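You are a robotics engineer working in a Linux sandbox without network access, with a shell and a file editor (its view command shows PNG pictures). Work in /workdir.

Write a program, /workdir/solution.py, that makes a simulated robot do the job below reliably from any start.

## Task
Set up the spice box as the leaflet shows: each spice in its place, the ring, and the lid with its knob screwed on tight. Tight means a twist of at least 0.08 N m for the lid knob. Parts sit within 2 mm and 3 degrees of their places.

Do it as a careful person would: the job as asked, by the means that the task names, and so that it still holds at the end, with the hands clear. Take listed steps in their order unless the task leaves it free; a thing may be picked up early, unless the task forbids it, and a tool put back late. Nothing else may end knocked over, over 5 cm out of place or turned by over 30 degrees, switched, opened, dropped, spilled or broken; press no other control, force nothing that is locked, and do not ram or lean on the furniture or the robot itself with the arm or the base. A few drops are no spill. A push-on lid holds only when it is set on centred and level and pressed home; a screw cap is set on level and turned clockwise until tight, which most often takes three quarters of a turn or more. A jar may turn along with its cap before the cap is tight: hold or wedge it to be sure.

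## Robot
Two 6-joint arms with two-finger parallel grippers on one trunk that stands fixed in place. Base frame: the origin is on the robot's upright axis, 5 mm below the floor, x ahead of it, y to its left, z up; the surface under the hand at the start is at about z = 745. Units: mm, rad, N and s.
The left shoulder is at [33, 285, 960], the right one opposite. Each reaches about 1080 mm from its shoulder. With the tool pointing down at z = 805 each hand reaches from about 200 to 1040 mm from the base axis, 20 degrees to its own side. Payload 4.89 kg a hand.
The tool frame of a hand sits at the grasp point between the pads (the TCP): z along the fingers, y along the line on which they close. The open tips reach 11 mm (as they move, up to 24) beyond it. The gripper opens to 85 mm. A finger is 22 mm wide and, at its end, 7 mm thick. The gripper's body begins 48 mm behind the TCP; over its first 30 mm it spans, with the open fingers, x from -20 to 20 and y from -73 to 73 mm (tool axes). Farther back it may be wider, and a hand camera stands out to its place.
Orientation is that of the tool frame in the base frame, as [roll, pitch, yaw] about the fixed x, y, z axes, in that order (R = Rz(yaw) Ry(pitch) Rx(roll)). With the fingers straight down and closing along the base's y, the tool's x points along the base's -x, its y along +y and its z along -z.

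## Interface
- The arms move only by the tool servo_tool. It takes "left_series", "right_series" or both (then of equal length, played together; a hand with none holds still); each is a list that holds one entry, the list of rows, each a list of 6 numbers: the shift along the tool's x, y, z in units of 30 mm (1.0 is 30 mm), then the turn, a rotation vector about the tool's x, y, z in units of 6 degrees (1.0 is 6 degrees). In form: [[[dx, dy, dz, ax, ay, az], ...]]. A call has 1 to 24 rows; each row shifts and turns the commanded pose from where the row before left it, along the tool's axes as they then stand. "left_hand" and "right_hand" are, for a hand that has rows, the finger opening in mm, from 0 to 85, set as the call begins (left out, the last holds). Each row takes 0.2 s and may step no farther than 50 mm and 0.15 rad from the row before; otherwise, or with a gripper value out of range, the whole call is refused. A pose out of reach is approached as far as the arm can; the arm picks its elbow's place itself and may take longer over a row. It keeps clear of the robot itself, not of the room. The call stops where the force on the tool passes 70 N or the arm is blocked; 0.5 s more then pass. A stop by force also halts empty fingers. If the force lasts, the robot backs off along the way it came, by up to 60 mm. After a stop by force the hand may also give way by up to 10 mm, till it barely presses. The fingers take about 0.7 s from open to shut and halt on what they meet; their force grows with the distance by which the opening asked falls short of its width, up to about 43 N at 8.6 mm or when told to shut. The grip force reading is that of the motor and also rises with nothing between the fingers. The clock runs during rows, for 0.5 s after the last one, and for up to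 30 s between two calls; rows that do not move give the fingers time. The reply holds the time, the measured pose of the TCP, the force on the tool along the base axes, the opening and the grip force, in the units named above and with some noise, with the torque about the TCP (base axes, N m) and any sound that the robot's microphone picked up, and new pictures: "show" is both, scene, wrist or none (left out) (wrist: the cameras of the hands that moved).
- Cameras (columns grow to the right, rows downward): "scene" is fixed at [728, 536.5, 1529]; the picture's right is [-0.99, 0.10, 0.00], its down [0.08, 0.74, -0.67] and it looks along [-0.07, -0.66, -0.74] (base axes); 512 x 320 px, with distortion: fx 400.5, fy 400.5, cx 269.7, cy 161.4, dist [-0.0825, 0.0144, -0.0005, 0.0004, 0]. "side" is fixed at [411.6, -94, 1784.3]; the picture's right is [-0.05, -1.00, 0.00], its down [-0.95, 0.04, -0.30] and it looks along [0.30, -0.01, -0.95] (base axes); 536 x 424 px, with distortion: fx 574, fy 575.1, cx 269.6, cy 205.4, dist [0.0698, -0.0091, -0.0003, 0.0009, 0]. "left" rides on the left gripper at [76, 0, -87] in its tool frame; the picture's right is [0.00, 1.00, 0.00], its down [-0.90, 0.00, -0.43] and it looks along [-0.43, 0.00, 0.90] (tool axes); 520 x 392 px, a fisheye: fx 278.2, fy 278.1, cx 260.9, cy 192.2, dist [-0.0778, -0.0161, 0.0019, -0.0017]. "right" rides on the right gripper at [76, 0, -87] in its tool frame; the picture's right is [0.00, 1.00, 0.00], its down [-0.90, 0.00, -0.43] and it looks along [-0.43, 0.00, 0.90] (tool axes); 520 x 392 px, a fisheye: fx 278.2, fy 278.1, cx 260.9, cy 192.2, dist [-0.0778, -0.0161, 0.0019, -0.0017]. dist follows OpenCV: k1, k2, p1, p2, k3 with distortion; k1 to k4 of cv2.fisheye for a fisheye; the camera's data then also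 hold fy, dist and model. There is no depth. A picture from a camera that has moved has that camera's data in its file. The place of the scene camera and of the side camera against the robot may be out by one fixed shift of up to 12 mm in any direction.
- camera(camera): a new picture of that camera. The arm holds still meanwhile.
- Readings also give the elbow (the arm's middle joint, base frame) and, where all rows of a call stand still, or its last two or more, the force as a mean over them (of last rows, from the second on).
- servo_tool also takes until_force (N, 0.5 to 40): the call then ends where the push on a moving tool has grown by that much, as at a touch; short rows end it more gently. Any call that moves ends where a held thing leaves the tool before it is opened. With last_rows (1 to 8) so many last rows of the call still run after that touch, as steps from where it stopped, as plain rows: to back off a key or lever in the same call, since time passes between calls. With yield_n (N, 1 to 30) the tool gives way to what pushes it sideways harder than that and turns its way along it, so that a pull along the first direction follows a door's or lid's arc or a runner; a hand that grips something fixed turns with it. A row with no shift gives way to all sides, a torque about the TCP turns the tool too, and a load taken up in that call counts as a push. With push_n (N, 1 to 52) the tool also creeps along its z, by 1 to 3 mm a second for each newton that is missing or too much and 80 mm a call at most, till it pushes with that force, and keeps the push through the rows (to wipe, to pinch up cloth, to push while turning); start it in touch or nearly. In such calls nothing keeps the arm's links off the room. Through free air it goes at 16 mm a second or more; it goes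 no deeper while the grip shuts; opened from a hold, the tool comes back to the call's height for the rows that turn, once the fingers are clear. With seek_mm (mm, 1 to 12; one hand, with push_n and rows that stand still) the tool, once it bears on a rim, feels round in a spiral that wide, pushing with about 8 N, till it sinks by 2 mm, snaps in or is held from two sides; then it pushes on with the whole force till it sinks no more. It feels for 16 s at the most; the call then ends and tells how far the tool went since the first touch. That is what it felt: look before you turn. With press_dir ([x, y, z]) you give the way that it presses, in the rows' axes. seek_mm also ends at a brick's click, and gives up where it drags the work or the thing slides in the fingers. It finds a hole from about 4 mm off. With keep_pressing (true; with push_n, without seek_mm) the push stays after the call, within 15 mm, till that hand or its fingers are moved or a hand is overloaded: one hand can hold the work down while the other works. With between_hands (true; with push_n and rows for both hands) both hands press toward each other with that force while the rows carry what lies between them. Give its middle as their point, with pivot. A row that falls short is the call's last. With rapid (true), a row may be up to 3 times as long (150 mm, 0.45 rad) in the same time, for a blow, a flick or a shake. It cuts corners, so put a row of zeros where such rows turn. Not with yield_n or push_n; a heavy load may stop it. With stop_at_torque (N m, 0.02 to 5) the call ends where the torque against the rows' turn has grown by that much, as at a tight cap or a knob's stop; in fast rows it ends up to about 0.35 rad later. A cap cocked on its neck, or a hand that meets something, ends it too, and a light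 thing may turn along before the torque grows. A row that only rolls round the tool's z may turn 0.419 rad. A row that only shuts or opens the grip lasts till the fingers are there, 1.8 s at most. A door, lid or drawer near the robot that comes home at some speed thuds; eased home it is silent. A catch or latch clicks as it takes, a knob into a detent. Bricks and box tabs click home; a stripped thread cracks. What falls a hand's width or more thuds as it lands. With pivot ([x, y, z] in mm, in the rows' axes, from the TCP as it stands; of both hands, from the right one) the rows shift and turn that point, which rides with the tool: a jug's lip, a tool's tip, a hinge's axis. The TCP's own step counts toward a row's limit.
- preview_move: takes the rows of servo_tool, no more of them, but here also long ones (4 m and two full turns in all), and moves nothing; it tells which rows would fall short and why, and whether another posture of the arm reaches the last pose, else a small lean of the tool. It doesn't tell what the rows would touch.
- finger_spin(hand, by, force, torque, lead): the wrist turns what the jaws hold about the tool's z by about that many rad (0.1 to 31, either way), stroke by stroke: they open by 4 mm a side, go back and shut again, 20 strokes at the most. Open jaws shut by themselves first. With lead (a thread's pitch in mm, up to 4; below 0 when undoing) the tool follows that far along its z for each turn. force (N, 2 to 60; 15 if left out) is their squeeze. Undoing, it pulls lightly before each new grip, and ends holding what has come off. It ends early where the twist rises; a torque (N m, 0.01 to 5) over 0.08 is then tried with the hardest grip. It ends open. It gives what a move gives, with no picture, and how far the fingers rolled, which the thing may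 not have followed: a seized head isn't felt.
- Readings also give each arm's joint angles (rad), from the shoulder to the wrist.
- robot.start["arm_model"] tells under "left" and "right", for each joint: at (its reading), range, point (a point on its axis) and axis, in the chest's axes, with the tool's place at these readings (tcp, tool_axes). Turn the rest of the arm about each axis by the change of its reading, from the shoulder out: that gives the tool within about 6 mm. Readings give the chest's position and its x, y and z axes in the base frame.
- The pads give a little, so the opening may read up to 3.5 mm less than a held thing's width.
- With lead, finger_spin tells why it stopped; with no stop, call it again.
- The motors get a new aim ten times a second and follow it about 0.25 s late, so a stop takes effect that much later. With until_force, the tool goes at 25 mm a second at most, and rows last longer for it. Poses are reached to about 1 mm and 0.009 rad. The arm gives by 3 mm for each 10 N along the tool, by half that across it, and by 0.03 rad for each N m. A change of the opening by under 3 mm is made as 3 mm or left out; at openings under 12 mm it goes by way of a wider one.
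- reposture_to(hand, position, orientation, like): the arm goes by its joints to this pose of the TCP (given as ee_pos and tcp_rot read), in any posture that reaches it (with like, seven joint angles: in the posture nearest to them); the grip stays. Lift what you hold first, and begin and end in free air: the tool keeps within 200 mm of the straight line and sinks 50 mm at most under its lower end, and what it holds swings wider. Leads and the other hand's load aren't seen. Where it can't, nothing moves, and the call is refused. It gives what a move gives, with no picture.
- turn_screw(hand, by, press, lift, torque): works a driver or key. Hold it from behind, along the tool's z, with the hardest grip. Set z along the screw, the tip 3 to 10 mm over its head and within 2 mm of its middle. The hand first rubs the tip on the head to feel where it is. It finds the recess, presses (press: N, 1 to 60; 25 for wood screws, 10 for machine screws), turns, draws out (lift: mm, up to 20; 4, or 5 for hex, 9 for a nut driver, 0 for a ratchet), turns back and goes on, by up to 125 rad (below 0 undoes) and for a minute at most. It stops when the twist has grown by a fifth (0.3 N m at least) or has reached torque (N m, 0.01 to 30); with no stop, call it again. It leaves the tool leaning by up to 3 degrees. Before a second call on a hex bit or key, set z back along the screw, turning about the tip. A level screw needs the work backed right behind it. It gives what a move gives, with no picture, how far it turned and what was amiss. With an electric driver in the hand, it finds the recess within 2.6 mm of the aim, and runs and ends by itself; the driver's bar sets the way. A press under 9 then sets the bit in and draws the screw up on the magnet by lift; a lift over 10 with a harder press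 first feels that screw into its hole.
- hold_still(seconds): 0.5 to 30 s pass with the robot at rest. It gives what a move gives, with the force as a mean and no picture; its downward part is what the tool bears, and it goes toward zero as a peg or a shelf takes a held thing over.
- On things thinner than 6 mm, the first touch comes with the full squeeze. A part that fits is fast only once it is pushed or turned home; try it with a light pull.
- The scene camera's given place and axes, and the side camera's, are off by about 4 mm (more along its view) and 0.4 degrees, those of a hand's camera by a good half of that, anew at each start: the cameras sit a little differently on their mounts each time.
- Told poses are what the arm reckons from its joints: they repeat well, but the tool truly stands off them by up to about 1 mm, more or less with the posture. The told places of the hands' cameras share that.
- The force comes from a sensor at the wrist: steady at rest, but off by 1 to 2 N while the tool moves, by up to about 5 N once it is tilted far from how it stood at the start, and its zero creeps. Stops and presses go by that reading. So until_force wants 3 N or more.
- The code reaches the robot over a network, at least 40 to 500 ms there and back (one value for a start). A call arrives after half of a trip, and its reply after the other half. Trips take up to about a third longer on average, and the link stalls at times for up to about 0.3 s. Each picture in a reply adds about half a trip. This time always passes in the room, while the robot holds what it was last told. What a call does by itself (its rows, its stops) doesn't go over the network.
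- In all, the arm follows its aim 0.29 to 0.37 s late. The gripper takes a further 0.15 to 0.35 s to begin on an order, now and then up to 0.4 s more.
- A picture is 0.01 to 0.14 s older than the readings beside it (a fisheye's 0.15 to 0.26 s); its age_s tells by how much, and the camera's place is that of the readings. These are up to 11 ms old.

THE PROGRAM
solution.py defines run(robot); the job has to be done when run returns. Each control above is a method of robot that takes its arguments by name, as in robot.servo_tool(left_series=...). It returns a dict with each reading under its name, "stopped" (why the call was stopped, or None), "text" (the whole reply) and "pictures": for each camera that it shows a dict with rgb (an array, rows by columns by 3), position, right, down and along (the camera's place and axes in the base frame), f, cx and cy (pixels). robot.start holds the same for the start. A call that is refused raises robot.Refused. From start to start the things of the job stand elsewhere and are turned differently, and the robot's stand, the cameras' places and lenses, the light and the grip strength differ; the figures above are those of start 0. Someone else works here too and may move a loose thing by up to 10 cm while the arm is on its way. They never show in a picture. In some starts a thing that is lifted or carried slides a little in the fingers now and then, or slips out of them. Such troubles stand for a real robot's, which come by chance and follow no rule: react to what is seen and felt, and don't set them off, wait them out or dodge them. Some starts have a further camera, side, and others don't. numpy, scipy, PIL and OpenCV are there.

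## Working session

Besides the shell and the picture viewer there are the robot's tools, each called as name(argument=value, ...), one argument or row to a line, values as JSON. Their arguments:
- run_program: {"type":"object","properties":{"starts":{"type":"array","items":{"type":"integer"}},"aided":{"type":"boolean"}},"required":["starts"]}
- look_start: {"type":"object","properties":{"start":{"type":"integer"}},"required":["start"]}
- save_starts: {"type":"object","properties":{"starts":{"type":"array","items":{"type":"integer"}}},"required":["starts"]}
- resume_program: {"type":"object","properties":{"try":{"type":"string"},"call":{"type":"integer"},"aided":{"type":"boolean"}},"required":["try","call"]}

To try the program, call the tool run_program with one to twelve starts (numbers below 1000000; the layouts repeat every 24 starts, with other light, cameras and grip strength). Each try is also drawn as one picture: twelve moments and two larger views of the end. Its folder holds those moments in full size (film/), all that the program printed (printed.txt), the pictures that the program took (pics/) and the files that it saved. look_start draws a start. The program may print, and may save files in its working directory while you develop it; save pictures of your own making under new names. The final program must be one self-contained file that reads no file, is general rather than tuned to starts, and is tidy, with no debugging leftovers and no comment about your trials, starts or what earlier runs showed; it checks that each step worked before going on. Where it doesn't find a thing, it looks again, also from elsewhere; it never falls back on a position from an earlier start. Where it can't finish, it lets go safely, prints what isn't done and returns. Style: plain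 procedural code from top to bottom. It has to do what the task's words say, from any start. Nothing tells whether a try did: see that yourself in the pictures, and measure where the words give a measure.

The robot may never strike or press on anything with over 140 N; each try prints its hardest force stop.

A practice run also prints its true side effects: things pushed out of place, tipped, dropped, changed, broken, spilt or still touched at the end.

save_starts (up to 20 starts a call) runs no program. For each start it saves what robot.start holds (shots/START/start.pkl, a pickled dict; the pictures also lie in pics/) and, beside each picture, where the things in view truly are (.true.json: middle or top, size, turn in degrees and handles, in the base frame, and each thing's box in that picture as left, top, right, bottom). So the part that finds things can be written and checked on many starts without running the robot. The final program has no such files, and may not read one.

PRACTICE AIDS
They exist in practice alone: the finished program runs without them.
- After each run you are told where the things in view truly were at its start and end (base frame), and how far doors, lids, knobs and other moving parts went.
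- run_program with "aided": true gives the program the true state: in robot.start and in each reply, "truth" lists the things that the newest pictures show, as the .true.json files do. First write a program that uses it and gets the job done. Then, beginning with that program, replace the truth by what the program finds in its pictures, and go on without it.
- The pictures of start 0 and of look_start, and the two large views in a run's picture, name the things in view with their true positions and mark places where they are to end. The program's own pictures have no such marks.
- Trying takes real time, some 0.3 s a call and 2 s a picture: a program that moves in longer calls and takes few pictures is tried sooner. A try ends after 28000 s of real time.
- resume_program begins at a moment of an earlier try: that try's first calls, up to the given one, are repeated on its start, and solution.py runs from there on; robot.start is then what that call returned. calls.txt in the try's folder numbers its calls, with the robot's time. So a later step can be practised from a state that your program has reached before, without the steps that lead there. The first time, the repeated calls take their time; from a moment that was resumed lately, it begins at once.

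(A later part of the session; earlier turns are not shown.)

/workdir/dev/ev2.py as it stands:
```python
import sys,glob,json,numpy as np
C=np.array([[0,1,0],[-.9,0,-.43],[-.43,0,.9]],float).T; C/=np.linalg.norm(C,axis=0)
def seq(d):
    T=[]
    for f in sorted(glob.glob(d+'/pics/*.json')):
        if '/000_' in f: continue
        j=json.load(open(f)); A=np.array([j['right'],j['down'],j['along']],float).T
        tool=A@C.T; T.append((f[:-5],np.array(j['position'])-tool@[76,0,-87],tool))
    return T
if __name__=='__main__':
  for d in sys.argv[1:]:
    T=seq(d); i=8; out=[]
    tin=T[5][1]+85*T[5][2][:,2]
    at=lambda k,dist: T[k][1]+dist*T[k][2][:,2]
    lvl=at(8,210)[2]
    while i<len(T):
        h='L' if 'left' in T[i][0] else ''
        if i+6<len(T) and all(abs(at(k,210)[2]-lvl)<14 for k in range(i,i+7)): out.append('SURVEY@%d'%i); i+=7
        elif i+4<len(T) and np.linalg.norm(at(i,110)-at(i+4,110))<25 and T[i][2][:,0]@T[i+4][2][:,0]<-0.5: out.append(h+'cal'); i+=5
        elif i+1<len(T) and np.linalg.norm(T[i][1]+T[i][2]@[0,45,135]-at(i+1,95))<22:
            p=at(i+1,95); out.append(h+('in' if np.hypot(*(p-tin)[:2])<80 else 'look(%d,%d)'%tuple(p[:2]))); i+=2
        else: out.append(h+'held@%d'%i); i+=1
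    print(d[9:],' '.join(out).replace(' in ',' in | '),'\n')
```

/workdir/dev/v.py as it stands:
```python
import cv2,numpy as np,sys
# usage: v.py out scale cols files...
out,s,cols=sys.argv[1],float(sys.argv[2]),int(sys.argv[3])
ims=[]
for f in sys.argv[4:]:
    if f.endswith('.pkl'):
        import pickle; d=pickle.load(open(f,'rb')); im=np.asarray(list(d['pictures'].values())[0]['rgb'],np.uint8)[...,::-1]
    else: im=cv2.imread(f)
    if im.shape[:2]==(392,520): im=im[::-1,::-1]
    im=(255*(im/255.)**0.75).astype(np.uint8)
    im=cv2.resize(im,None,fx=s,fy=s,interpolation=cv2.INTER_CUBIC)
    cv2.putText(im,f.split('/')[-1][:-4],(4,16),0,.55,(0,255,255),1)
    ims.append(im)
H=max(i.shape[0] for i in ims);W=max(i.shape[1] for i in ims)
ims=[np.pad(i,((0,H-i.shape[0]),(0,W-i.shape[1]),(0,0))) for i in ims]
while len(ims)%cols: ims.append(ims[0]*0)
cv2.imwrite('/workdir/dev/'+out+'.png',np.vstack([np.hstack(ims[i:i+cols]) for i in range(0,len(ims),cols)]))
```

run_program(
  starts=[113,114,115,116,117,118,119,120,121,122,123,124],
)

```text
start 113: the program ran to its end; ended at 547 s after 290 calls; force stops 0; side effects: none; picture: runs/034_start113/film.png
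truly, at the start (base frame, mm): spice tin middle [715.0, -168.0, 780.0], turned -88.0 degrees; salt cup middle [874.0, 62.0, 773.0], turned 92.0 degrees; turmeric cup middle [865.0, -123.0, 773.0], turned 148.0 degrees; mustard cup middle [889.0, -362.0, 773.0], turned 92.0 degrees; chilli cup middle [901.0, 135.0, 773.0], turned 72.0 degrees; coriander cup middle [892.0, -447.0, 773.0], turned 92.0 degrees; cardamom cup middle [827.0, -12.0, 773.0], turned -77.0 degrees; clove cup middle [886.0, -277.0, 773.0], turned 92.0 degrees; sealing ring middle [668.0, 55.0, 760.0], turned 175.0 degrees; glazed lid middle [724.0, -408.0, 771.0], turned 92.0 degrees; lid knob middle [883.0, -192.0, 768.0], turned 92.0 degrees; napkin middle [797.0, 324.0, 770.0], its own corners [[922.0, 287.0, 745.0], [798.0, 312.0, 745.0], [734.0, 266.0, 745.0], [820.0, 426.0, 747.0]], 20% lying open; spice board middle [767.0, -166.0, 749.0], turned -88.0 degrees; bearing ring middle [663.0, 534.0, 749.0], turned 92.0 degrees; pump cover middle [578.0, 532.0, 757.0], turned 92.0 degrees; knurled nut middle [743.0, 537.0, 754.0], turned 92.0 degrees
truly, at the end (base frame, mm): spice tin middle [716.0, -168.0, 780.0], turned -88.0 degrees; salt cup middle [716.0, -167.0, 777.0], turned 79.0 degrees; turmeric cup middle [779.0, -166.0, 777.0], turned 158.0 degrees; mustard cup middle [746.0, -112.0, 777.0], turned 152.0 degrees; chilli cup middle [683.0, -113.0, 777.0], turned 9.0 degrees; coriander cup middle [652.0, -170.0, 777.0], turned 93.0 degrees; cardamom cup middle [686.0, -225.0, 777.0], turned -17.0 degrees; clove cup middle [750.0, -222.0, 777.0], turned 32.0 degrees; sealing ring middle [716.0, -169.0, 805.0], turned 168.0 degrees; glazed lid middle [717.0, -168.0, 812.0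], turned 89.0 degrees; lid knob middle [717.0, -168.0, 830.0], turned 91.0 degrees; pump impeller middle [493.0, 529.0, 760.0], turned 112.0 degrees; pump cover middle [578.0, 532.0, 757.0], turned 92.0 degrees; bearing ring middle [663.0, 534.0, 749.0], turned 92.0 degrees; spray arm middle [486.0, 728.0, 752.0], turned -88.0 degrees; knurled nut middle [743.0, 537.0, 754.0], turned 92.0 degrees
The knob is tight at 0.14 N m.
The spice box is set up.

start 114: the program ran to its end; ended at 777 s after 356 calls; force stops 0; side effects: none; picture: runs/034_start114/film.png
truly, at the start (base frame, mm): spice tin middle [754.0, -170.0, 770.0], turned -88.0 degrees; salt cup middle [913.0, 61.0, 763.0], turned 92.0 degrees; turmeric cup middle [919.0, -109.0, 763.0], turned 92.0 degrees; mustard cup middle [936.0, -382.0, 763.0], turned 176.0 degrees; chilli cup middle [931.0, 160.0, 763.0], turned 149.0 degrees; coriander cup middle [993.0, -474.0, 760.0], turned -118.0 degrees; cardamom cup middle [916.0, -24.0, 763.0], turned 92.0 degrees; clove cup middle [925.0, -279.0, 763.0], turned 92.0 degrees; sealing ring middle [725.0, 92.0, 750.0], turned 115.0 degrees; glazed lid middle [768.0, -487.0, 760.0], turned -93.0 degrees; lid knob middle [922.0, -194.0, 757.0], turned 92.0 degrees; spice board middle [806.0, -168.0, 739.0], turned -88.0 degrees; napkin middle [830.0, 322.0, 759.0], its own corners [[955.0, 287.0, 734.0], [832.0, 310.0, 734.0], [768.0, 263.0, 734.0], [852.0, 425.0, 736.0]], 20% lying open; pump cover middle [609.0, 527.0, 747.0], turned 93.0 degrees; pump impeller middle [524.0, 523.0, 750.0], turned 113.0 degrees; bearing ring middle [694.0, 531.0, 739.0], turned 93.0 degrees
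truly, at the end (base frame, mm): spice tin middle [755.0, -169.0, 770.0], turned -88.0 degrees; salt cup middle [755.0, -169.0, 767.0], turned 103.0 degrees; turmeric cup middle [818.0, -167.0, 767.0], turned 155.0 degrees; mustard cup middle [785.0, -113.0, 767.0], turned -124.0 degrees; chilli cup middle [721.0, -115.0, 767.0], turned 91.0 degrees; coriander cup middle [691.0, -171.0, 767.0], turned -91.0 degrees; cardamom cup middle [725.0, -226.0, 767.0], turned -115.0 degrees; clove cup middle [789.0, -223.0, 767.0], turned 32.0 degrees; sealing ring middle [755.0, -169.0, 795.0], turned 114.0 degrees; glazed lid middle [756.0, -169.0, 801.0], turned -97.0 degrees; lid knob middle [756.0, -169.0, 819.0], turned 89.0 degrees; pump cover middle [609.0, 527.0, 747.0], turned 93.0 degrees; bearing ring middle [694.0, 531.0, 739.0], turned 93.0 degrees
The fingers have missed the turmeric.
The knob is tight at 0.40 N m.
The spice box is set up.

start 115: the program ran to its end; ended at 515 s after 290 calls; force stops 0; side effects: none; picture: runs/034_start115/film.png
truly, at the start (base frame, mm): spice tin middle [699.0, -123.0, 782.0], turned -91.0 degrees; salt cup middle [871.0, 98.0, 775.0], turned 89.0 degrees; turmeric cup middle [868.0, -72.0, 775.0], turned 89.0 degrees; mustard cup middle [862.0, -327.0, 775.0], turned 89.0 degrees; chilli cup middle [897.0, 194.0, 775.0], turned 13.0 degrees; coriander cup middle [885.0, -419.0, 775.0], turned -18.0 degrees; cardamom cup middle [869.0, 13.0, 775.0], turned 89.0 degrees; clove cup middle [864.0, -242.0, 775.0], turned 89.0 degrees; sealing ring middle [671.0, 137.0, 762.0], turned -101.0 degrees; glazed lid middle [686.0, -422.0, 773.0], turned -9.0 degrees; lid knob middle [857.0, -165.0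, 770.0], turned -177.0 degrees; napkin middle [808.0, 363.0, 771.0], its own corners [[931.0, 319.0, 747.0], [809.0, 351.0, 747.0], [742.0, 309.0, 747.0], [837.0, 464.0, 749.0]], 20% lying open; spice board middle [751.0, -124.0, 751.0], turned -91.0 degrees
truly, at the end (base frame, mm): spice tin middle [699.0, -124.0, 782.0], turned -91.0 degrees; salt cup middle [700.0, -124.0, 779.0], turned 96.0 degrees; turmeric cup middle [763.0, -125.0, 779.0], turned 87.0 degrees; mustard cup middle [733.0, -68.0, 779.0], turned 149.0 degrees; chilli cup middle [668.0, -67.0, 779.0], turned 1.0 degrees; coriander cup middle [636.0, -123.0, 779.0], turned -17.0 degrees; cardamom cup middle [667.0, -178.0, 779.0], turned 119.0 degrees; clove cup middle [731.0, -180.0, 779.0], turned 29.0 degrees; sealing ring middle [700.0, -123.0, 807.0], turned -103.0 degrees; glazed lid middle [699.0, -123.0, 814.0], turned -12.0 degrees; lid knob middle [699.0, -123.0, 832.0], turned -179.0 degrees; pump impeller middle [516.0, 585.0, 762.0], turned 109.0 degrees; pump cover middle [601.0, 583.0, 759.0], turned 89.0 degrees; bearing ring middle [686.0, 581.0, 751.0], turned 89.0 degrees
The knob is tight at 0.15 N m.
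The spice box is set up.

start 116: the program ran to its end; ended at 566 s after 289 calls; force stops 0; side effects: none; picture: runs/034_start116/film.png
truly, at the start (base frame, mm): spice tin middle [704.0, -170.0, 773.0], turned -104.0 degrees; salt cup middle [922.0, 7.0, 766.0], turned 76.0 degrees; turmeric cup middle [880.0, -158.0, 766.0], turned 76.0 degrees; mustard cup middle [816.0, -405.0, 766.0], turned 76.0 degrees; chilli cup middle [933.0, 96.0, 766.0], turned -91.0 degrees; coriander cup middle [780.0, -529.0, 766.0], turned 42.0 degrees; cardamom cup middle [901.0, -76.0, 766.0], turned 76.0 degrees; clove cup middle [837.0, -323.0, 766.0], turned 76.0 degrees; sealing ring middle [744.0, 114.0, 753.0], turned -10.0 degrees; glazed lid middle [629.0, -467.0, 764.0], turned 164.0 degrees; lid knob middle [677.0, -328.0, 761.0], turned -65.0 degrees; spice board middle [754.0, -183.0, 742.0], turned -104.0 degrees
truly, at the end (base frame, mm): spice tin middle [705.0, -169.0, 773.0], turned -105.0 degrees; salt cup middle [705.0, -169.0, 770.0], turned -4.0 degrees; turmeric cup middle [766.0, -185.0, 770.0], turned 76.0 degrees; mustard cup middle [750.0, -124.0, 770.0], turned 134.0 degrees; chilli cup middle [688.0, -107.0, 770.0], turned 132.0 degrees; coriander cup middle [643.0, -154.0, 770.0], turned 42.0 degrees; cardamom cup middle [660.0, -215.0, 770.0], turned 135.0 degrees; clove cup middle [722.0, -231.0, 770.0], turned 16.0 degrees; sealing ring middle [705.0, -170.0, 798.0], turned -14.0 degrees; glazed lid middle [705.0, -170.0, 805.0], turned 168.0 degrees; lid knob middle [705.0, -170.0, 823.0], turned -61.0 degrees; pump impeller middle [688.0, 561.0, 753.0], turned 96.0 degrees; pump cover middle [770.0, 540.0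, 750.0], turned 76.0 degrees
The knob is tight at 0.30 N m.
The spice box is set up.

start 117: the program ran to its end; ended at 574 s after 290 calls; force stops 0; side effects: none; picture: runs/034_start117/film.png
truly, at the start (base frame, mm): spice tin middle [659.0, -85.0, 772.0], turned -89.0 degrees; salt cup middle [821.0, 144.0, 765.0], turned 91.0 degrees; turmeric cup middle [825.0, -26.0, 765.0], turned 91.0 degrees; mustard cup middle [700.0, -259.0, 765.0], turned -98.0 degrees; chilli cup middle [800.0, 228.0, 765.0], turned -20.0 degrees; coriander cup middle [824.0, -403.0, 765.0], turned -145.0 degrees; cardamom cup middle [804.0, 57.0, 765.0], turned -16.0 degrees; clove cup middle [805.0, -209.0, 765.0], turned 75.0 degrees; sealing ring middle [626.0, 141.0, 752.0], turned -5.0 degrees; glazed lid middle [658.0, -410.0, 763.0], turned 88.0 degrees; lid knob middle [826.0, -111.0, 760.0], turned 91.0 degrees; spice board middle [711.0, -83.0, 741.0], turned -89.0 degrees; napkin middle [754.0, 403.0, 761.0], its own corners [[878.0, 363.0, 737.0], [755.0, 392.0, 737.0], [690.0, 347.0, 737.0], [779.0, 505.0, 739.0]], 20% lying open
truly, at the end (base frame, mm): spice tin middle [659.0, -84.0, 772.0], turned -89.0 degrees; salt cup middle [659.0, -84.0, 769.0], turned 92.0 degrees; turmeric cup middle [723.0, -83.0, 769.0], turned 91.0 degrees; mustard cup middle [690.0, -28.0, 769.0], turned -38.0 degrees; chilli cup middle [625.0, -30.0, 769.0], turned -35.0 degrees; coriander cup middle [596.0, -86.0, 769.0], turned -144.0 degrees; cardamom cup middle [628.0, -140.0, 769.0], turned 45.0 degrees; clove cup middle [692.0, -140.0, 769.0], turned 15.0 degrees; sealing ring middle [659.0, -84.0, 797.0], turned -13.0 degrees; glazed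 lid middle [660.0, -85.0, 804.0], turned 87.0 degrees; lid knob middle [660.0, -85.0, 822.0], turned 95.0 degrees; pump impeller middle [455.0, 615.0, 752.0], turned 111.0 degrees; pump cover middle [540.0, 616.0, 749.0], turned 91.0 degrees; bearing ring middle [625.0, 617.0, 741.0], turned 91.0 degrees; napkin middle [754.0, 403.0, 761.0], its own corners [[878.0, 363.0, 737.0], [755.0, 392.0, 737.0], [690.0, 347.0, 737.0], [779.0, 505.0, 739.0]], 20% lying open; knurled nut middle [705.0, 618.0, 746.0], turned 91.0 degrees
The knob is tight at 0.36 N m.
The spice box is set up.

start 118: the program ran to its end; ended at 519 s after 298 calls; force stops 0; side effects: none; picture: runs/034_start118/film.png
truly, at the start (base frame, mm): spice tin middle [667.0, -215.0, 783.0], turned -91.0 degrees; salt cup middle [838.0, 7.0, 776.0], turned 89.0 degrees; turmeric cup middle [835.0, -163.0, 776.0], turned 89.0 degrees; mustard cup middle [831.0, -418.0, 776.0], turned 89.0 degrees; chilli cup middle [898.0, 105.0, 774.0], turned -7.0 degrees; coriander cup middle [847.0, -532.0, 776.0], turned -75.0 degrees; cardamom cup middle [836.0, -78.0, 776.0], turned 89.0 degrees; clove cup middle [833.0, -333.0, 776.0], turned 89.0 degrees; sealing ring middle [663.0, 49.0, 763.0], turned -56.0 degrees; glazed lid middle [664.0, -455.0, 774.0], turned 89.0 degrees; lid knob middle [831.0, -227.0, 771.0], turned 61.0 degrees; napkin middle [773.0, 272.0, 772.0], its own corners [[896.0, 229.0, 748.0], [774.0, 260.0, 748.0], [707.0, 218.0, 748.0], [801.0, 373.0, 750.0]], 20% lying open; spice board middle [719.0, -216.0, 752.0], turned -91.0 degrees; bearing ring middle [650.0, 489.0, 752.0], turned 89.0 degrees; pump cover middle [565.0, 490.0, 760.0], turned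 89.0 degrees; knurled nut middle [730.0, 488.0, 757.0], turned 89.0 degrees
truly, at the end (base frame, mm): spice tin middle [668.0, -215.0, 783.0], turned -91.0 degrees; salt cup middle [668.0, -214.0, 780.0], turned 93.0 degrees; turmeric cup middle [732.0, -216.0, 780.0], turned 59.0 degrees; mustard cup middle [701.0, -160.0, 780.0], turned 150.0 degrees; chilli cup middle [636.0, -159.0, 780.0], turned -25.0 degrees; coriander cup middle [603.0, -214.0, 780.0], turned -74.0 degrees; cardamom cup middle [636.0, -270.0, 780.0], turned 150.0 degrees; clove cup middle [700.0, -271.0, 780.0], turned 29.0 degrees; sealing ring middle [668.0, -215.0, 808.0], turned -56.0 degrees; glazed lid middle [669.0, -215.0, 815.0], turned 88.0 degrees; lid knob middle [669.0, -215.0, 833.0], turned 60.0 degrees; pump impeller middle [480.0, 492.0, 763.0], turned 109.0 degrees; pump cover middle [565.0, 490.0, 760.0], turned 89.0 degrees; bearing ring middle [650.0, 489.0, 752.0], turned 89.0 degrees; spray arm middle [483.0, 692.0, 755.0], turned -91.0 degrees; knurled nut middle [730.0, 488.0, 757.0], turned 89.0 degrees
The fingers have missed the salt.
The knob is tight at 0.42 N m.
The spice box is set up.

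start 119: the program ran to its end; ended at 712 s after 364 calls; force stops 0; side effects: none; picture: runs/034_start119/film.png
truly, at the start (base frame, mm): spice tin middle [715.0, -22.0, 784.0], turned -79.0 degrees; salt cup middle [834.0, 232.0, 777.0], turned 101.0 degrees; turmeric cup middle [880.0, 37.0, 777.0], turned 94.0 degrees; mustard cup middle [918.0, -185.0, 777.0], turned 101.0 degrees; chilli cup middle [806.0, 329.0, 777.0], turned 142.0 degrees; coriander cup middle [935.0, -268.0, 777.0], turned 101.0 degrees; cardamom cup middle [851.0, 148.0, 777.0], turned 101.0 degrees; clove cup middle [901.0, -102.0, 777.0], turned 101.0 degrees; sealing ring middle [608.0, 250.0, 764.0], turned 24.0 degrees; glazed lid middle [771.0, -332.0, 775.0], turned 76.0 degrees; lid knob middle [880.0, -32.0, 772.0], turned -72.0 degrees; spice board middle [766.0, -12.0, 753.0], turned -79.0 degrees; napkin middle [715.0, 477.0, 773.0], its own corners [[844.0, 461.0, 749.0], [718.0, 465.0, 749.0], [662.0, 410.0, 749.0], [721.0, 582.0, 751.0]], 20% lying open
truly, at the end (base frame, mm): spice tin middle [716.0, -21.0, 784.0], turned -79.0 degrees; salt cup middle [716.0, -21.0, 781.0], turned 1.0 degrees; turmeric cup middle [778.0, -9.0, 781.0], turned -1.0 degrees; mustard cup middle [737.0, 40.0, 781.0], turned -139.0 degrees; chilli cup middle [673.0, 27.0, 781.0], turned -13.0 degrees; coriander cup middle [653.0, -34.0, 781.0], turned 102.0 degrees; cardamom cup middle [695.0, -82.0, 781.0], turned 133.0 degrees; clove cup middle [758.0, -70.0, 781.0], turned 51.0 degrees; sealing ring middle [717.0, -22.0, 809.0], turned 22.0 degrees; glazed lid middle [716.0, -21.0, 816.0], turned 87.0 degrees; lid knob middle [716.0, -21.0, 834.0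], turned -61.0 degrees; napkin middle [715.0, 477.0, 773.0], its own corners [[844.0, 461.0, 749.0], [718.0, 465.0, 749.0], [662.0, 410.0, 749.0], [721.0, 582.0, 751.0]], 20% lying open
The knob is tight at 0.18 N m.
The spice box is set up.

start 120: the program ran to its end; ended at 724 s after 391 calls; force stops 0; side effects: none; picture: runs/034_start120/film.png
truly, at the start (base frame, mm): spice tin middle [717.0, -159.0, 781.0], turned -87.0 degrees; salt cup middle [873.0, 74.0, 774.0], turned 93.0 degrees; turmeric cup middle [863.0, -90.0, 774.0], turned -106.0 degrees; mustard cup middle [894.0, -351.0, 774.0], turned 93.0 degrees; chilli cup middle [869.0, 159.0, 774.0], turned 93.0 degrees; coriander cup middle [963.0, -450.0, 770.0], turned 135.0 degrees; cardamom cup middle [877.0, -11.0, 774.0], turned 93.0 degrees; clove cup middle [889.0, -266.0, 774.0], turned 93.0 degrees; sealing ring middle [690.0, 80.0, 761.0], turned 69.0 degrees; glazed lid middle [729.0, -399.0, 771.0], turned 93.0 degrees; lid knob middle [870.0, -192.0, 768.0], turned -14.0 degrees; napkin middle [792.0, 334.0, 770.0], its own corners [[917.0, 299.0, 745.0], [793.0, 322.0, 745.0], [730.0, 275.0, 745.0], [813.0, 437.0, 747.0]], 20% lying open
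truly, at the end (base frame, mm): spice tin middle [718.0, -159.0, 781.0], turned -87.0 degrees; salt cup middle [718.0, -159.0, 778.0], turned 120.0 degrees; turmeric cup middle [781.0, -155.0, 778.0], turned -126.0 degrees; mustard cup middle [747.0, -101.0, 778.0], turned -178.0 degrees; chilli cup middle [684.0, -105.0, 778.0], turned 77.0 degrees; coriander cup middle [654.0, -161.0, 778.0], turned 62.0 degrees; cardamom cup middle [688.0, -216.0, 778.0], turned 56.0 degrees; clove cup middle [753.0, -212.0, 778.0], turned 33.0 degrees; sealing ring middle [717.0, -159.0, 806.0], turned 66.0 degrees; glazed lid middle [718.0, -159.0, 812.0], turned 92.0 degrees; lid knob middle [718.0, -159.0, 830.0], turned -15.0 degrees; pump impeller middle [485.0, 535.0, 761.0], turned 113.0 degrees; pump cover middle [570.0, 539.0, 758.0], turned 93.0 degrees; bearing ring middle [655.0, 543.0, 750.0], turned 93.0 degrees; knurled nut middle [735.0, 547.0, 754.0], turned 93.0 degrees
The fingers have missed the salt.
The mustard has slipped out of the fingers.
The cardamom has slipped out of the fingers.
The knob is tight at 0.14 N m.
The spice box is set up.

start 121: the program ran to its end; ended at 604 s after 306 calls; force stops 0; side effects: none; picture: runs/034_start121/film.png
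truly, at the start (base frame, mm): spice tin middle [702.0, -115.0, 770.0], turned -102.0 degrees; salt cup middle [914.0, 69.0, 763.0], turned 78.0 degrees; turmeric cup middle [877.0, -97.0, 763.0], turned 78.0 degrees; mustard cup middle [822.0, -346.0, 763.0], turned 78.0 degrees; chilli cup middle [932.0, 152.0, 763.0], turned 78.0 degrees; coriander cup middle [821.0, -473.0, 763.0], turned -107.0 degrees; cardamom cup middle [895.0, -14.0, 763.0], turned 78.0 degrees; clove cup middle [840.0, -263.0, 763.0], turned 78.0 degrees; sealing ring middle [756.0, 157.0, 750.0], turned -109.0 degrees; glazed lid middle [650.0, -349.0, 761.0], turned 78.0 degrees; lid knob middle [864.0, -156.0, 758.0], turned -5.0 degrees; spice board middle [752.0, -126.0, 739.0], turned -102.0 degrees
truly, at the end (base frame, mm): spice tin middle [702.0, -114.0, 770.0], turned -103.0 degrees; salt cup middle [703.0, -114.0, 767.0], turned 129.0 degrees; turmeric cup middle [765.0, -128.0, 767.0], turned 47.0 degrees; mustard cup middle [746.0, -66.0, 767.0], turned 138.0 degrees; chilli cup middle [682.0, -53.0, 767.0], turned -70.0 degrees; coriander cup middle [639.0, -101.0, 767.0], turned -107.0 degrees; cardamom cup middle [660.0, -161.0, 767.0], turned -170.0 degrees; clove cup middle [722.0, -176.0, 767.0], turned 17.0 degrees; sealing ring middle [703.0, -115.0, 795.0], turned -108.0 degrees; glazed lid middle [703.0, -115.0, 802.0], turned 77.0 degrees; lid knob middle [703.0, -115.0, 820.0], turned -5.0 degrees; pump impeller middle [647.0, 596.0, 750.0], turned 98.0 degrees; pump cover middle [730.0, 579.0, 747.0], turned 78.0 degrees
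The knob is tight at 0.17 N m.
The spice box is set up.

start 122: the program ran to its end; ended at 576 s after 333 calls; force stops 0; side effects: none; picture: runs/034_start122/film.png
truly, at the start (base frame, mm): spice tin middle [652.0, -285.0, 775.0], turned -104.0 degrees; salt cup middle [947.0, -44.0, 765.0], turned -117.0 degrees; turmeric cup middle [827.0, -271.0, 768.0], turned 76.0 degrees; mustard cup middle [767.0, -519.0, 768.0], turned 76.0 degrees; chilli cup middle [871.0, -14.0, 768.0], turned 77.0 degrees; coriander cup middle [722.0, -605.0, 768.0], turned -7.0 degrees; cardamom cup middle [848.0, -188.0, 768.0], turned 76.0 degrees; clove cup middle [787.0, -436.0, 768.0], turned 76.0 degrees; sealing ring middle [709.0, -52.0, 755.0], turned 76.0 degrees; glazed lid middle [595.0, -518.0, 766.0], turned 76.0 degrees; lid knob middle [794.0, -376.0, 763.0], turned 162.0 degrees; spice board middle [702.0, -297.0, 744.0], turned -104.0 degrees; napkin middle [862.0, 167.0, 765.0], its own corners [[973.0, 99.0, 740.0], [860.0, 155.0, 740.0], [786.0, 128.0, 740.0], [911.0, 260.0, 742.0]], 20% lying open
truly, at the end (base frame, mm): spice tin middle [652.0, -284.0, 775.0], turned -104.0 degrees; salt cup middle [653.0, -284.0, 772.0], turned -44.0 degrees; turmeric cup middle [714.0, -300.0, 772.0], turned 76.0 degrees; mustard cup middle [697.0, -238.0, 772.0], turned -158.0 degrees; chilli cup middle [634.0, -224.0, 772.0], turned -1.0 degrees; coriander cup middle [590.0, -269.0, 772.0], turned 21.0 degrees; cardamom cup middle [608.0, -330.0, 772.0], turned 137.0 degrees; clove cup middle [670.0, -346.0, 772.0], turned 46.0 degrees; sealing ring middle [653.0, -285.0, 800.0], turned 78.0 degrees; glazed lid middle [653.0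, -285.0, 807.0], turned 80.0 degrees; lid knob middle [653.0, -285.0, 825.0], turned 166.0 degrees; pump impeller middle [622.0, 444.0, 755.0], turned 97.0 degrees; pump cover middle [705.0, 425.0, 752.0], turned 77.0 degrees; spice board middle [703.0, -297.0, 744.0], turned -104.0 degrees; spray arm middle [667.0, 639.0, 747.0], turned -103.0 degrees
The mustard has slipped out of the fingers.
The coriander has slipped out of the fingers.
The fingers have missed the ring.
The knob is tight at 0.30 N m.
The spice box is set up.

start 123: the program ran to its end; ended at 573 s after 291 calls; force stops 0; side effects: none; picture: runs/034_start123/film.png
truly, at the start (base frame, mm): spice tin middle [660.0, -141.0, 773.0], turned -97.0 degrees; salt cup middle [854.0, 62.0, 766.0], turned 83.0 degrees; turmeric cup middle [833.0, -107.0, 766.0], turned 83.0 degrees; mustard cup middle [801.0, -360.0, 766.0], turned 83.0 degrees; chilli cup middle [925.0, 148.0, 763.0], turned 175.0 degrees; coriander cup middle [791.0, -444.0, 766.0], turned 83.0 degrees; cardamom cup middle [843.0, -22.0, 766.0], turned 83.0 degrees; clove cup middle [788.0, -269.0, 766.0], turned -4.0 degrees; sealing ring middle [662.0, 131.0, 753.0], turned 1.0 degrees; glazed lid middle [630.0, -379.0, 763.0], turned 83.0 degrees; lid knob middle [811.0, -203.0, 760.0], turned -100.0 degrees; spice board middle [712.0, -147.0, 742.0], turned -97.0 degrees; napkin middle [818.0, 332.0, 762.0], its own corners [[936.0, 276.0, 737.0], [818.0, 320.0, 737.0], [747.0, 285.0, 737.0], [857.0, 430.0, 739.0]], 20% lying open
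truly, at the end (base frame, mm): spice tin middle [660.0, -142.0, 773.0], turned -97.0 degrees; salt cup middle [661.0, -141.0, 770.0], turned 33.0 degrees; turmeric cup middle [723.0, -149.0, 770.0], turned 83.0 degrees; mustard cup middle [699.0, -90.0, 770.0], turned 143.0 degrees; chilli cup middle [635.0, -83.0, 770.0], turned 67.0 degrees; coriander cup middle [596.0, -134.0, 770.0], turned 83.0 degrees; cardamom cup middle [622.0, -193.0, 770.0], turned 143.0 degrees; clove cup middle [686.0, -201.0, 770.0], turned -83.0 degrees; sealing ring middle [660.0, -141.0, 798.0], turned -1.0 degrees; glazed lid middle [660.0, -142.0, 804.0], turned 85.0 degrees; lid knob middle [660.0, -142.0, 822.0], turned -97.0 degrees; pump impeller middle [551.0, 582.0, 753.0], turned 103.0 degrees; pump cover middle [635.0, 572.0, 750.0], turned 83.0 degrees; bearing ring middle [719.0, 561.0, 742.0], turned 83.0 degrees
The knob is tight at 0.18 N m.
The spice box is set up.

start 124: the program ran to its end; ended at 702 s after 322 calls; force stops 0; side effects: none; picture: runs/034_start124/film.png
truly, at the start (base frame, mm): spice tin middle [681.0, -170.0, 784.0], turned -81.0 degrees; salt cup middle [809.0, 79.0, 777.0], turned 99.0 degrees; turmeric cup middle [813.0, -90.0, 777.0], turned 19.0 degrees; mustard cup middle [878.0, -341.0, 777.0], turned 99.0 degrees; chilli cup middle [854.0, 174.0, 775.0], turned -10.0 degrees; coriander cup middle [937.0, -448.0, 777.0], turned 167.0 degrees; cardamom cup middle [800.0, -15.0, 777.0], turned 96.0 degrees; clove cup middle [864.0, -257.0, 777.0], turned 99.0 degrees; sealing ring middle [619.0, 80.0, 764.0], turned 89.0 degrees; glazed lid middle [718.0, -445.0, 774.0], turned 170.0 degrees; lid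 knob middle [826.0, -185.0, 771.0], turned 123.0 degrees; spice board middle [732.0, -162.0, 753.0], turned -81.0 degrees; napkin middle [704.0, 334.0, 773.0], its own corners [[832.0, 312.0, 749.0], [707.0, 323.0, 749.0], [648.0, 270.0, 749.0], [715.0, 439.0, 751.0]], 20% lying open; spice box leaflet middle [990.0, -120.0, 881.0], turned -81.0 degrees
truly, at the end (base frame, mm): spice tin middle [682.0, -170.0, 784.0], turned -81.0 degrees; salt cup middle [682.0, -170.0, 781.0], turned 99.0 degrees; turmeric cup middle [745.0, -159.0, 781.0], turned 23.0 degrees; mustard cup middle [705.0, -110.0, 781.0], turned 159.0 degrees; chilli cup middle [641.0, -121.0, 781.0], turned 179.0 degrees; coriander cup middle [618.0, -181.0, 781.0], turned 167.0 degrees; cardamom cup middle [660.0, -229.0, 781.0], turned 153.0 degrees; clove cup middle [723.0, -220.0, 781.0], turned 39.0 degrees; sealing ring middle [682.0, -171.0, 809.0], turned 86.0 degrees; glazed lid middle [682.0, -170.0, 815.0], turned 160.0 degrees; lid knob middle [682.0, -170.0, 834.0], turned 126.0 degrees; pump impeller middle [379.0, 502.0, 764.0], turned 119.0 degrees; knurled nut middle [626.0, 540.0, 757.0], turned 99.0 degrees; napkin middle [704.0, 334.0, 773.0], its own corners [[832.0, 312.0, 749.0], [707.0, 323.0, 749.0], [648.0, 270.0, 749.0], [715.0, 439.0, 751.0]], 20% lying open
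The chilli has slipped out of the fingers.
The turmeric has slipped out of the fingers.
The knob is tight at 0.33 N m.
The spice box is set up.
```

```bash
cd /workdir; cat > dev/chk34.py <<'E'
import numpy as np
R='''101 -88 689 -189 689 -189 752 -186 719 -132 655 -134 624 -191 659 -245 723 -243 689 -188 688 -189
102 -96 665 -138 665 -138 728 -145 703 -86 638 -80 601 -132 628 -190 691 -197 665 -138 666 -139
103 -101 671 -150 671 -150 734 -161 713 -102 650 -89 609 -138 630 -199 693 -211 671 -150 672 -151
104 -88 733 -168 733 -167 796 -165 763 -111 698 -114 669 -170 703 -224 768 -222 733 -168 734 -168
105 -97 673 -281 673 -281 737 -288 711 -230 647 -222 609 -275 636 -333 699 -341 673 -281 673 -282
106 -91 679 -88 680 -88 744 -89 712 -33 648 -33 615 -88 647 -143 711 -144 680 -88 680 -89
107 -98 632 -202 632 -201 695 -211 672 -152 609 -143 568 -192 593 -252 656 -261 632 -202 633 -201
108 -101 685 -188 685 -189 747 -200 727 -140 663 -128 621 -176 643 -236 706 -249 685 -188 685 -188
109 -80 694 -27 695 -27 757 -15 716 33 652 21 632 -39 673 -87 736 -76 694 -27 695 -28
110 -86 659 -106 659 -106 723 -103 687 -49 622 -54 594 -111 631 -164 695 -159 659 -106 660 -107
111 -92 685 -144 685 -144 748 -147 720 -90 655 -87 620 -142 651 -199 715 -200 685 -144 686 -144
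112 -87 675 -133 675 -133 739 -130 705 -77 640 -80 611 -137 646 -190 710 -187 676 -133 676 -134
113 -88 716 -168 716 -167 779 -166 746 -112 683 -113 652 -170 686 -225 750 -222 716 -169 717 -168
114 -88 755 -169 755 -169 818 -167 785 -113 721 -115 691 -171 725 -226 789 -223 755 -169 756 -169
115 -91 699 -124 700 -124 763 -125 733 -68 668 -67 636 -123 667 -178 731 -180 700 -123 699 -123
116 -105 705 -169 705 -169 766 -185 750 -124 688 -107 643 -154 660 -215 722 -231 705 -170 705 -170
117 -89 659 -84 659 -84 723 -83 690 -28 625 -30 596 -86 628 -140 692 -140 659 -84 660 -85
118 -91 668 -215 668 -214 732 -216 701 -160 636 -159 603 -214 636 -270 700 -271 668 -215 669 -215
119 -79 716 -21 716 -21 778 -9 737 40 673 27 653 -34 695 -82 758 -70 717 -22 716 -21
120 -87 718 -159 718 -159 781 -155 747 -101 684 -105 654 -161 688 -216 753 -212 717 -159 718 -159
121 -103 702 -114 703 -114 765 -128 746 -66 682 -53 639 -101 660 -161 722 -176 703 -115 703 -115
122 -104 652 -284 653 -284 714 -300 697 -238 634 -224 590 -269 608 -330 670 -346 653 -285 653 -285
123 -97 660 -142 661 -141 723 -149 699 -90 635 -83 596 -134 622 -193 686 -201 660 -141 660 -142
124 -81 682 -170 682 -170 745 -159 705 -110 641 -121 618 -181 660 -229 723 -220 682 -171 682 -170'''
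A=[None,0,60,120,180,-120,-60,None,None]; out=[]
for l in R.split('\n'):
    v=np.array(l.split(),float); t=v[2:4]; P=v[4:].reshape(-1,2)
    e=[np.hypot(*(p-t-(0 if a is None else 64*np.array([np.cos(np.radians(a+v[1]+90)),np.sin(np.radians(a+v[1]+90))])))) for a,p in zip(A,P)]
    out.append('%d:%.1f'%(v[0],max(e)))
print(' '.join(out))
E
python dev/chk34.py
cat runs/03[34]_*/printed.txt | grep -c slipped; grep -l slipped runs/03[34]_*/printed.txt | wc -l; cat runs/03[34]_*/printed.txt | grep -c missed; cat runs/03[34]_*/printed.txt | grep -o "at 0.[0-9]*" | sort | sed -n '1p;$p'
cmp solution.py runs/034_start124/solution.py && cmp solution.py dev/main.py && echo same
python dev/ev2.py runs/033_start{102,103,104,109} runs/034_start{114,118,119,120,122,124}
```

```text
101:1.2 102:1.4 103:1.4 104:1.2 105:1.9 106:1.4 107:1.4 108:1.3 109:1.4 110:1.6 111:1.2 112:1.4 113:1.2 114:1.0 115:1.5 116:1.6 117:1.4 118:1.0 119:1.4 120:1.4 121:1.7 122:1.6 123:1.4 124:1.3
8
5
6
at 0.14
at 0.42
same
start102 SURVEY@8 look(830,65) held@17 in | Lcal Llook(898,165) Lheld@27 look(795,48) held@30 in | look(809,-355) held@35 in | look(830,-112) held@40 in | look(818,-271) held@45 in | look(845,-17) SURVEY@50 look(846,-14) held@59 in | look(830,-473) held@64 in | look(647,97) held@69 in | look(620,-449) held@74 in | look(796,-202) held@79 in | in in 

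start103 SURVEY@8 Lcal Llook(876,40) Lheld@22 look(793,10) held@25 in | Llook(892,123) Lheld@30 look(793,9) held@33 in | look(798,-378) SURVEY@38 look(741,-309) held@47 in | look(845,-126) held@52 in | look(816,-294) held@57 in | look(860,-42) held@62 in | look(805,-477) held@67 in | look(699,131) held@72 in | look(608,-426) held@77 in | look(800,-201) held@82 in | in in 

start104 SURVEY@8 Lcal Llook(889,63) Lheld@22 look(731,113) held@25 in | Llook(871,168) Lheld@30 look(730,132) SURVEY@33 look(668,104) held@42 in | look(909,-361) held@47 in | look(897,-105) held@52 in | look(904,-275) held@57 in | look(880,-28) held@62 in | look(980,-445) held@67 look(916,-460) held@70 in | look(711,123) held@75 in | look(744,-407) held@80 in | look(889,-169) held@85 in | in in 

start109 SURVEY@8 Lcal Llook(802,217) Lheld@22 look(667,191) held@25 in | Llook(804,307) Lheld@30 look(663,210) held@33 in | look(895,-195) held@38 in | Llook(828,59) Lheld@43 look(666,190) held@46 in | look(878,-111) SURVEY@51 look(886,-112) held@60 in | Llook(833,139) Lheld@65 look(666,190) held@68 in | look(984,-305) held@73 look(918,-313) held@76 in | look(652,208) held@81 in | look(737,-263) held@86 in | look(848,-49) held@91 in | in in 

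start114 SURVEY@8 Lcal Llook(915,61) Lheld@22 look(758,89) held@25 in | Llook(932,158) Lheld@30 look(758,90) held@33 in | look(939,-384) held@38 in | look(921,-109) held@43 look(831,-327) SURVEY@46 look(900,-353) held@55 in | look(927,-279) held@60 in | look(918,-23) held@65 look(739,69) held@68 in | look(1002,-474) held@73 look(913,-405) held@76 in | look(728,91) held@81 in | look(770,-487) held@86 in | look(925,-195) held@91 in | in in 

start118 SURVEY@8 look(838,6) SURVEY@17 look(801,76) held@26 in | Lcal Llook(907,104) Lheld@36 look(683,64) held@39 in | look(832,-419) held@44 in | look(835,-162) held@49 in | look(833,-333) held@54 in | look(837,-77) held@59 in | look(848,-532) held@64 in | look(665,48) held@69 in | look(665,-455) held@74 in | look(833,-227) held@79 in | in in 

start119 SURVEY@8 Lcal Llook(837,231) Lheld@22 look(615,223) held@25 in | Llook(807,328) Lheld@30 look(610,262) held@33 in | look(920,-186) held@38 in | Llook(880,36) Lheld@43 look(698,-189) held@46 in | look(902,-102) held@51 in | Llook(852,148) Lheld@56 look(613,243) held@59 in | look(935,-269) held@64 in | look(610,250) held@69 in | look(772,-332) held@74 in | held@77 in | held@80 in | held@83 in | look(882,-33) held@88 in | in in 

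start120 SURVEY@8 Lcal Llook(874,73) Lheld@22 look(717,80) SURVEY@25 look(662,38) held@34 in | Llook(869,159) Lheld@39 look(716,101) held@42 in | look(893,-352) SURVEY@47 look(892,-342) held@56 in | look(863,-91) held@61 in | look(890,-267) held@66 in | Llook(877,-10) Lheld@71 look(821,-34) SURVEY@74 look(821,-35) held@83 in | look(969,-450) held@88 look(902,-450) held@91 in | look(691,78) held@96 in | look(729,-398) held@101 in | look(872,-192) held@106 in | in in 

start122 SURVEY@8 look(955,-47) held@17 look(725,-35) held@20 in | look(874,-14) held@25 in | look(767,-521) SURVEY@30 in | held@39 in | look(828,-272) held@44 in | look(786,-437) held@49 in | look(847,-189) held@54 in | look(723,-607) SURVEY@59 look(702,-595) held@68 in | look(711,-53) SURVEY@73 look(803,-74) held@82 in | look(596,-519) held@87 in | look(794,-377) held@92 in | in in 

start124 SURVEY@8 look(810,79) held@17 in | Lcal Llook(862,175) Lheld@27 look(626,103) SURVEY@30 look(621,100) held@39 in | look(878,-340) held@44 in | look(812,-90) SURVEY@49 look(815,-99) held@58 in | look(864,-256) held@63 in | look(800,-16) held@68 in | look(938,-448) held@73 in | look(621,79) held@78 in | look(718,-445) held@83 in | look(827,-184) held@88 in | in in 
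```

View /workdir/runs/034_start120/film.png

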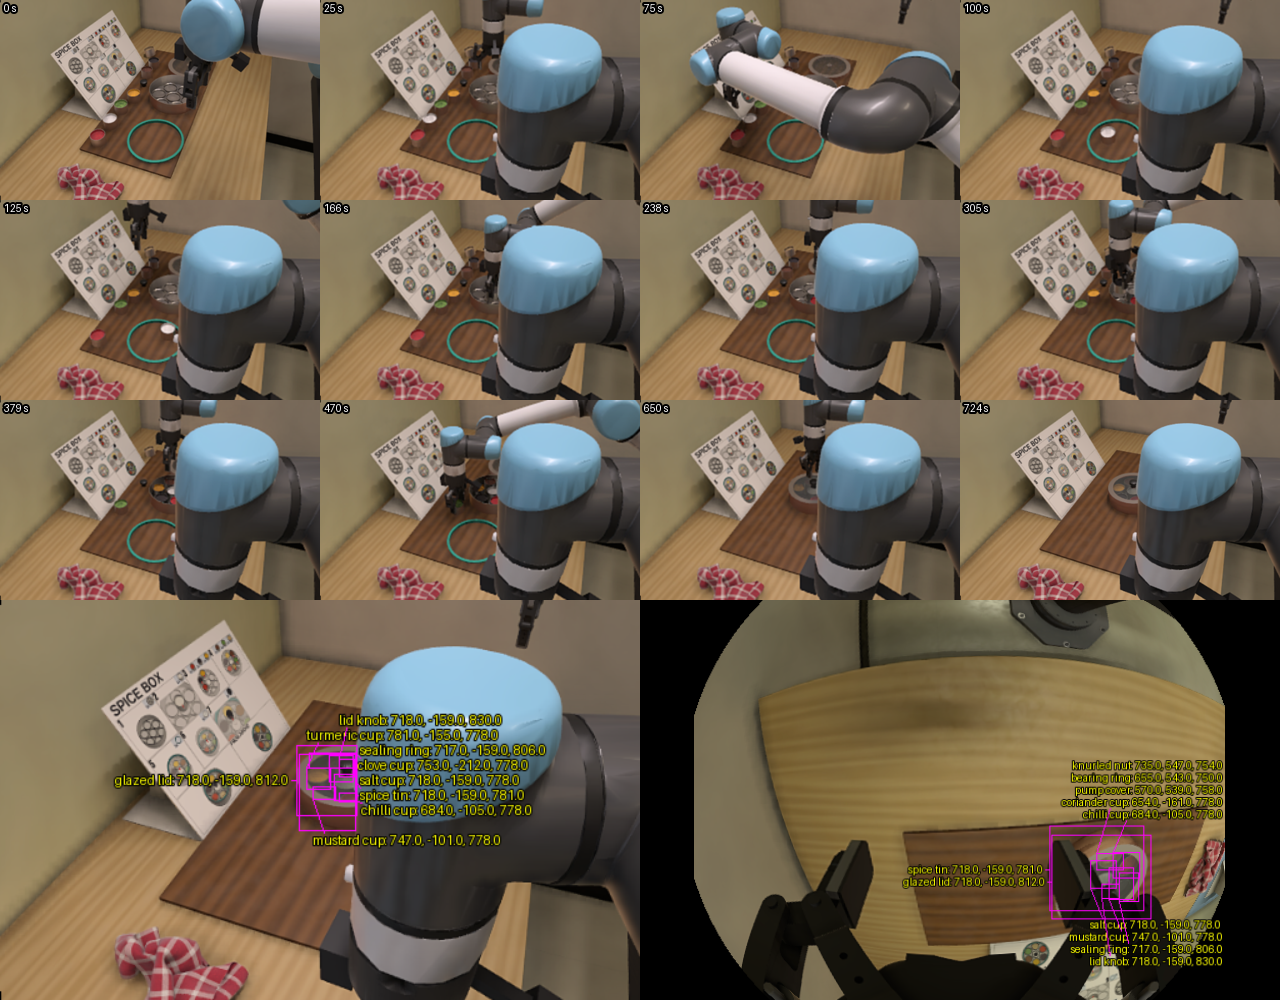

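```bash
cd /workdir; python - <<'E'
import sys; sys.path.insert(0,'dev')
from ev2 import *
d='runs/034_start119'; L=[l.split() for l in open(d+'/calls.txt')]
cam=[l for l in L if l[3]=='camera']; T=seq(d)
for k in range(70,88): print(k,cam[k][:2],T[k][0][-9:],T[k][1].round(1))
F=[T[k][0]+'.png' for k in (71,74,75,76,77,79,82,85)]
T=seq('runs/034_start122'); F+=[T[k][0]+'.png' for k in (29,37,38,41)]
open('dev/fl.txt','w').write(' '.join(F))
E
python dev/v.py a 0.85 4 $(cat dev/fl.txt); cat dev/ld.py
```

```text
70 ['247', '486.2'] 289_right [728.8 -66.1 950.6]
71 ['249', '488.2'] 291_right [717.5 -22.8 911.1]
72 ['251', '491.5'] 293_right [ 775.6 -377.3  911.3]
73 ['253', '493.4'] 295_right [ 772.9 -332.6  871.1]
74 ['259', '506.9'] 302_right [717.8 -22.5 943.4]
75 ['265', '518.5'] 308_right [730.8 -66.3 952.5]
76 ['267', '520.5'] 310_right [718.3 -22.5 912.9]
77 ['273', '531.3'] 317_right [718.3 -23.  942.6]
78 ['279', '542.7'] 323_right [730.2 -66.3 953.3]
79 ['281', '544.6'] 325_right [717.4 -22.9 912.8]
80 ['287', '554.7'] 332_right [717.4 -23.1 942.7]
81 ['293', '566.3'] 338_right [730.1 -66.7 953.2]
82 ['295', '568.3'] 340_right [717.8 -23.2 912.9]
83 ['301', '579.0'] 346_right [717.7 -22.8 942.4]
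84 ['307', '591.6'] 353_right [730.1 -65.8 952.5]
85 ['309', '593.6'] 355_right [718.2 -22.6 912.7]
86 ['311', '596.2'] 357_right [883.5 -81.7 916.5]
87 ['313', '598.1'] 359_right [876.4 -35.9 878. ]
import pickle,sys,numpy as np,cv2
sys.path.insert(0,'/workdir/dev')
import main as M
from main import *
np.set_printoptions(precision=2, suppress=True, linewidth=200)
def load(f,setS=True):
    d=pickle.load(open(f,'rb'))
    h=list(d['pictures'])[0]
    if setS:
        S.clear(); S.update(d['S']); S['reading']=d['state']
    st=d['state']
    tcp=np.array(st[h+'_ee_pos'],float); tool=Rotation.from_euler('xyz',st[h+'_tcp_rot']).as_matrix()
    v=make_view(d['pictures'][h],tcp,tool,st[h+'_opening'],d['S']['mount'].get(h,np.zeros(6)))
    t=d.get('truth') or []
    if isinstance(t,dict): t=t['things']
    v['truth']={x['name']:x for x in t}; v['tcp']=tcp; v['hand']=h; v['S']=d['S']
    return v
def P(p): return 'None' if p is None else '[%.1f %.1f %.1f | %.1f %.1f %.1f]' % (*p[:3], *np.degrees(p[3:]))
def held_guess(v):
    h=v['S']['held']; return np.r_[v['tcp']+v['tool']@h['offset'],swing(UP,v['tool']@h['axis'])[:2],0.]
def show(v,items=(),s=2):
    im=(255*(v['rgb']/255)**.75).astype(np.uint8)[...,::-1].copy()
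    im=cv2.resize(im,None,fx=s,fy=s,interpolation=cv2.INTER_CUBIC)
    for o,p,c in items:
        u,w,_,_,f=draw(v,o,np.array(p,float)[None])
        for a,b in zip(u[0][f[0]],w[0][f[0]]): cv2.circle(im,(int((a+.5)*s),int((b+.5)*s)),1,c,-1)
    return im[::-1,::-1].copy()
```

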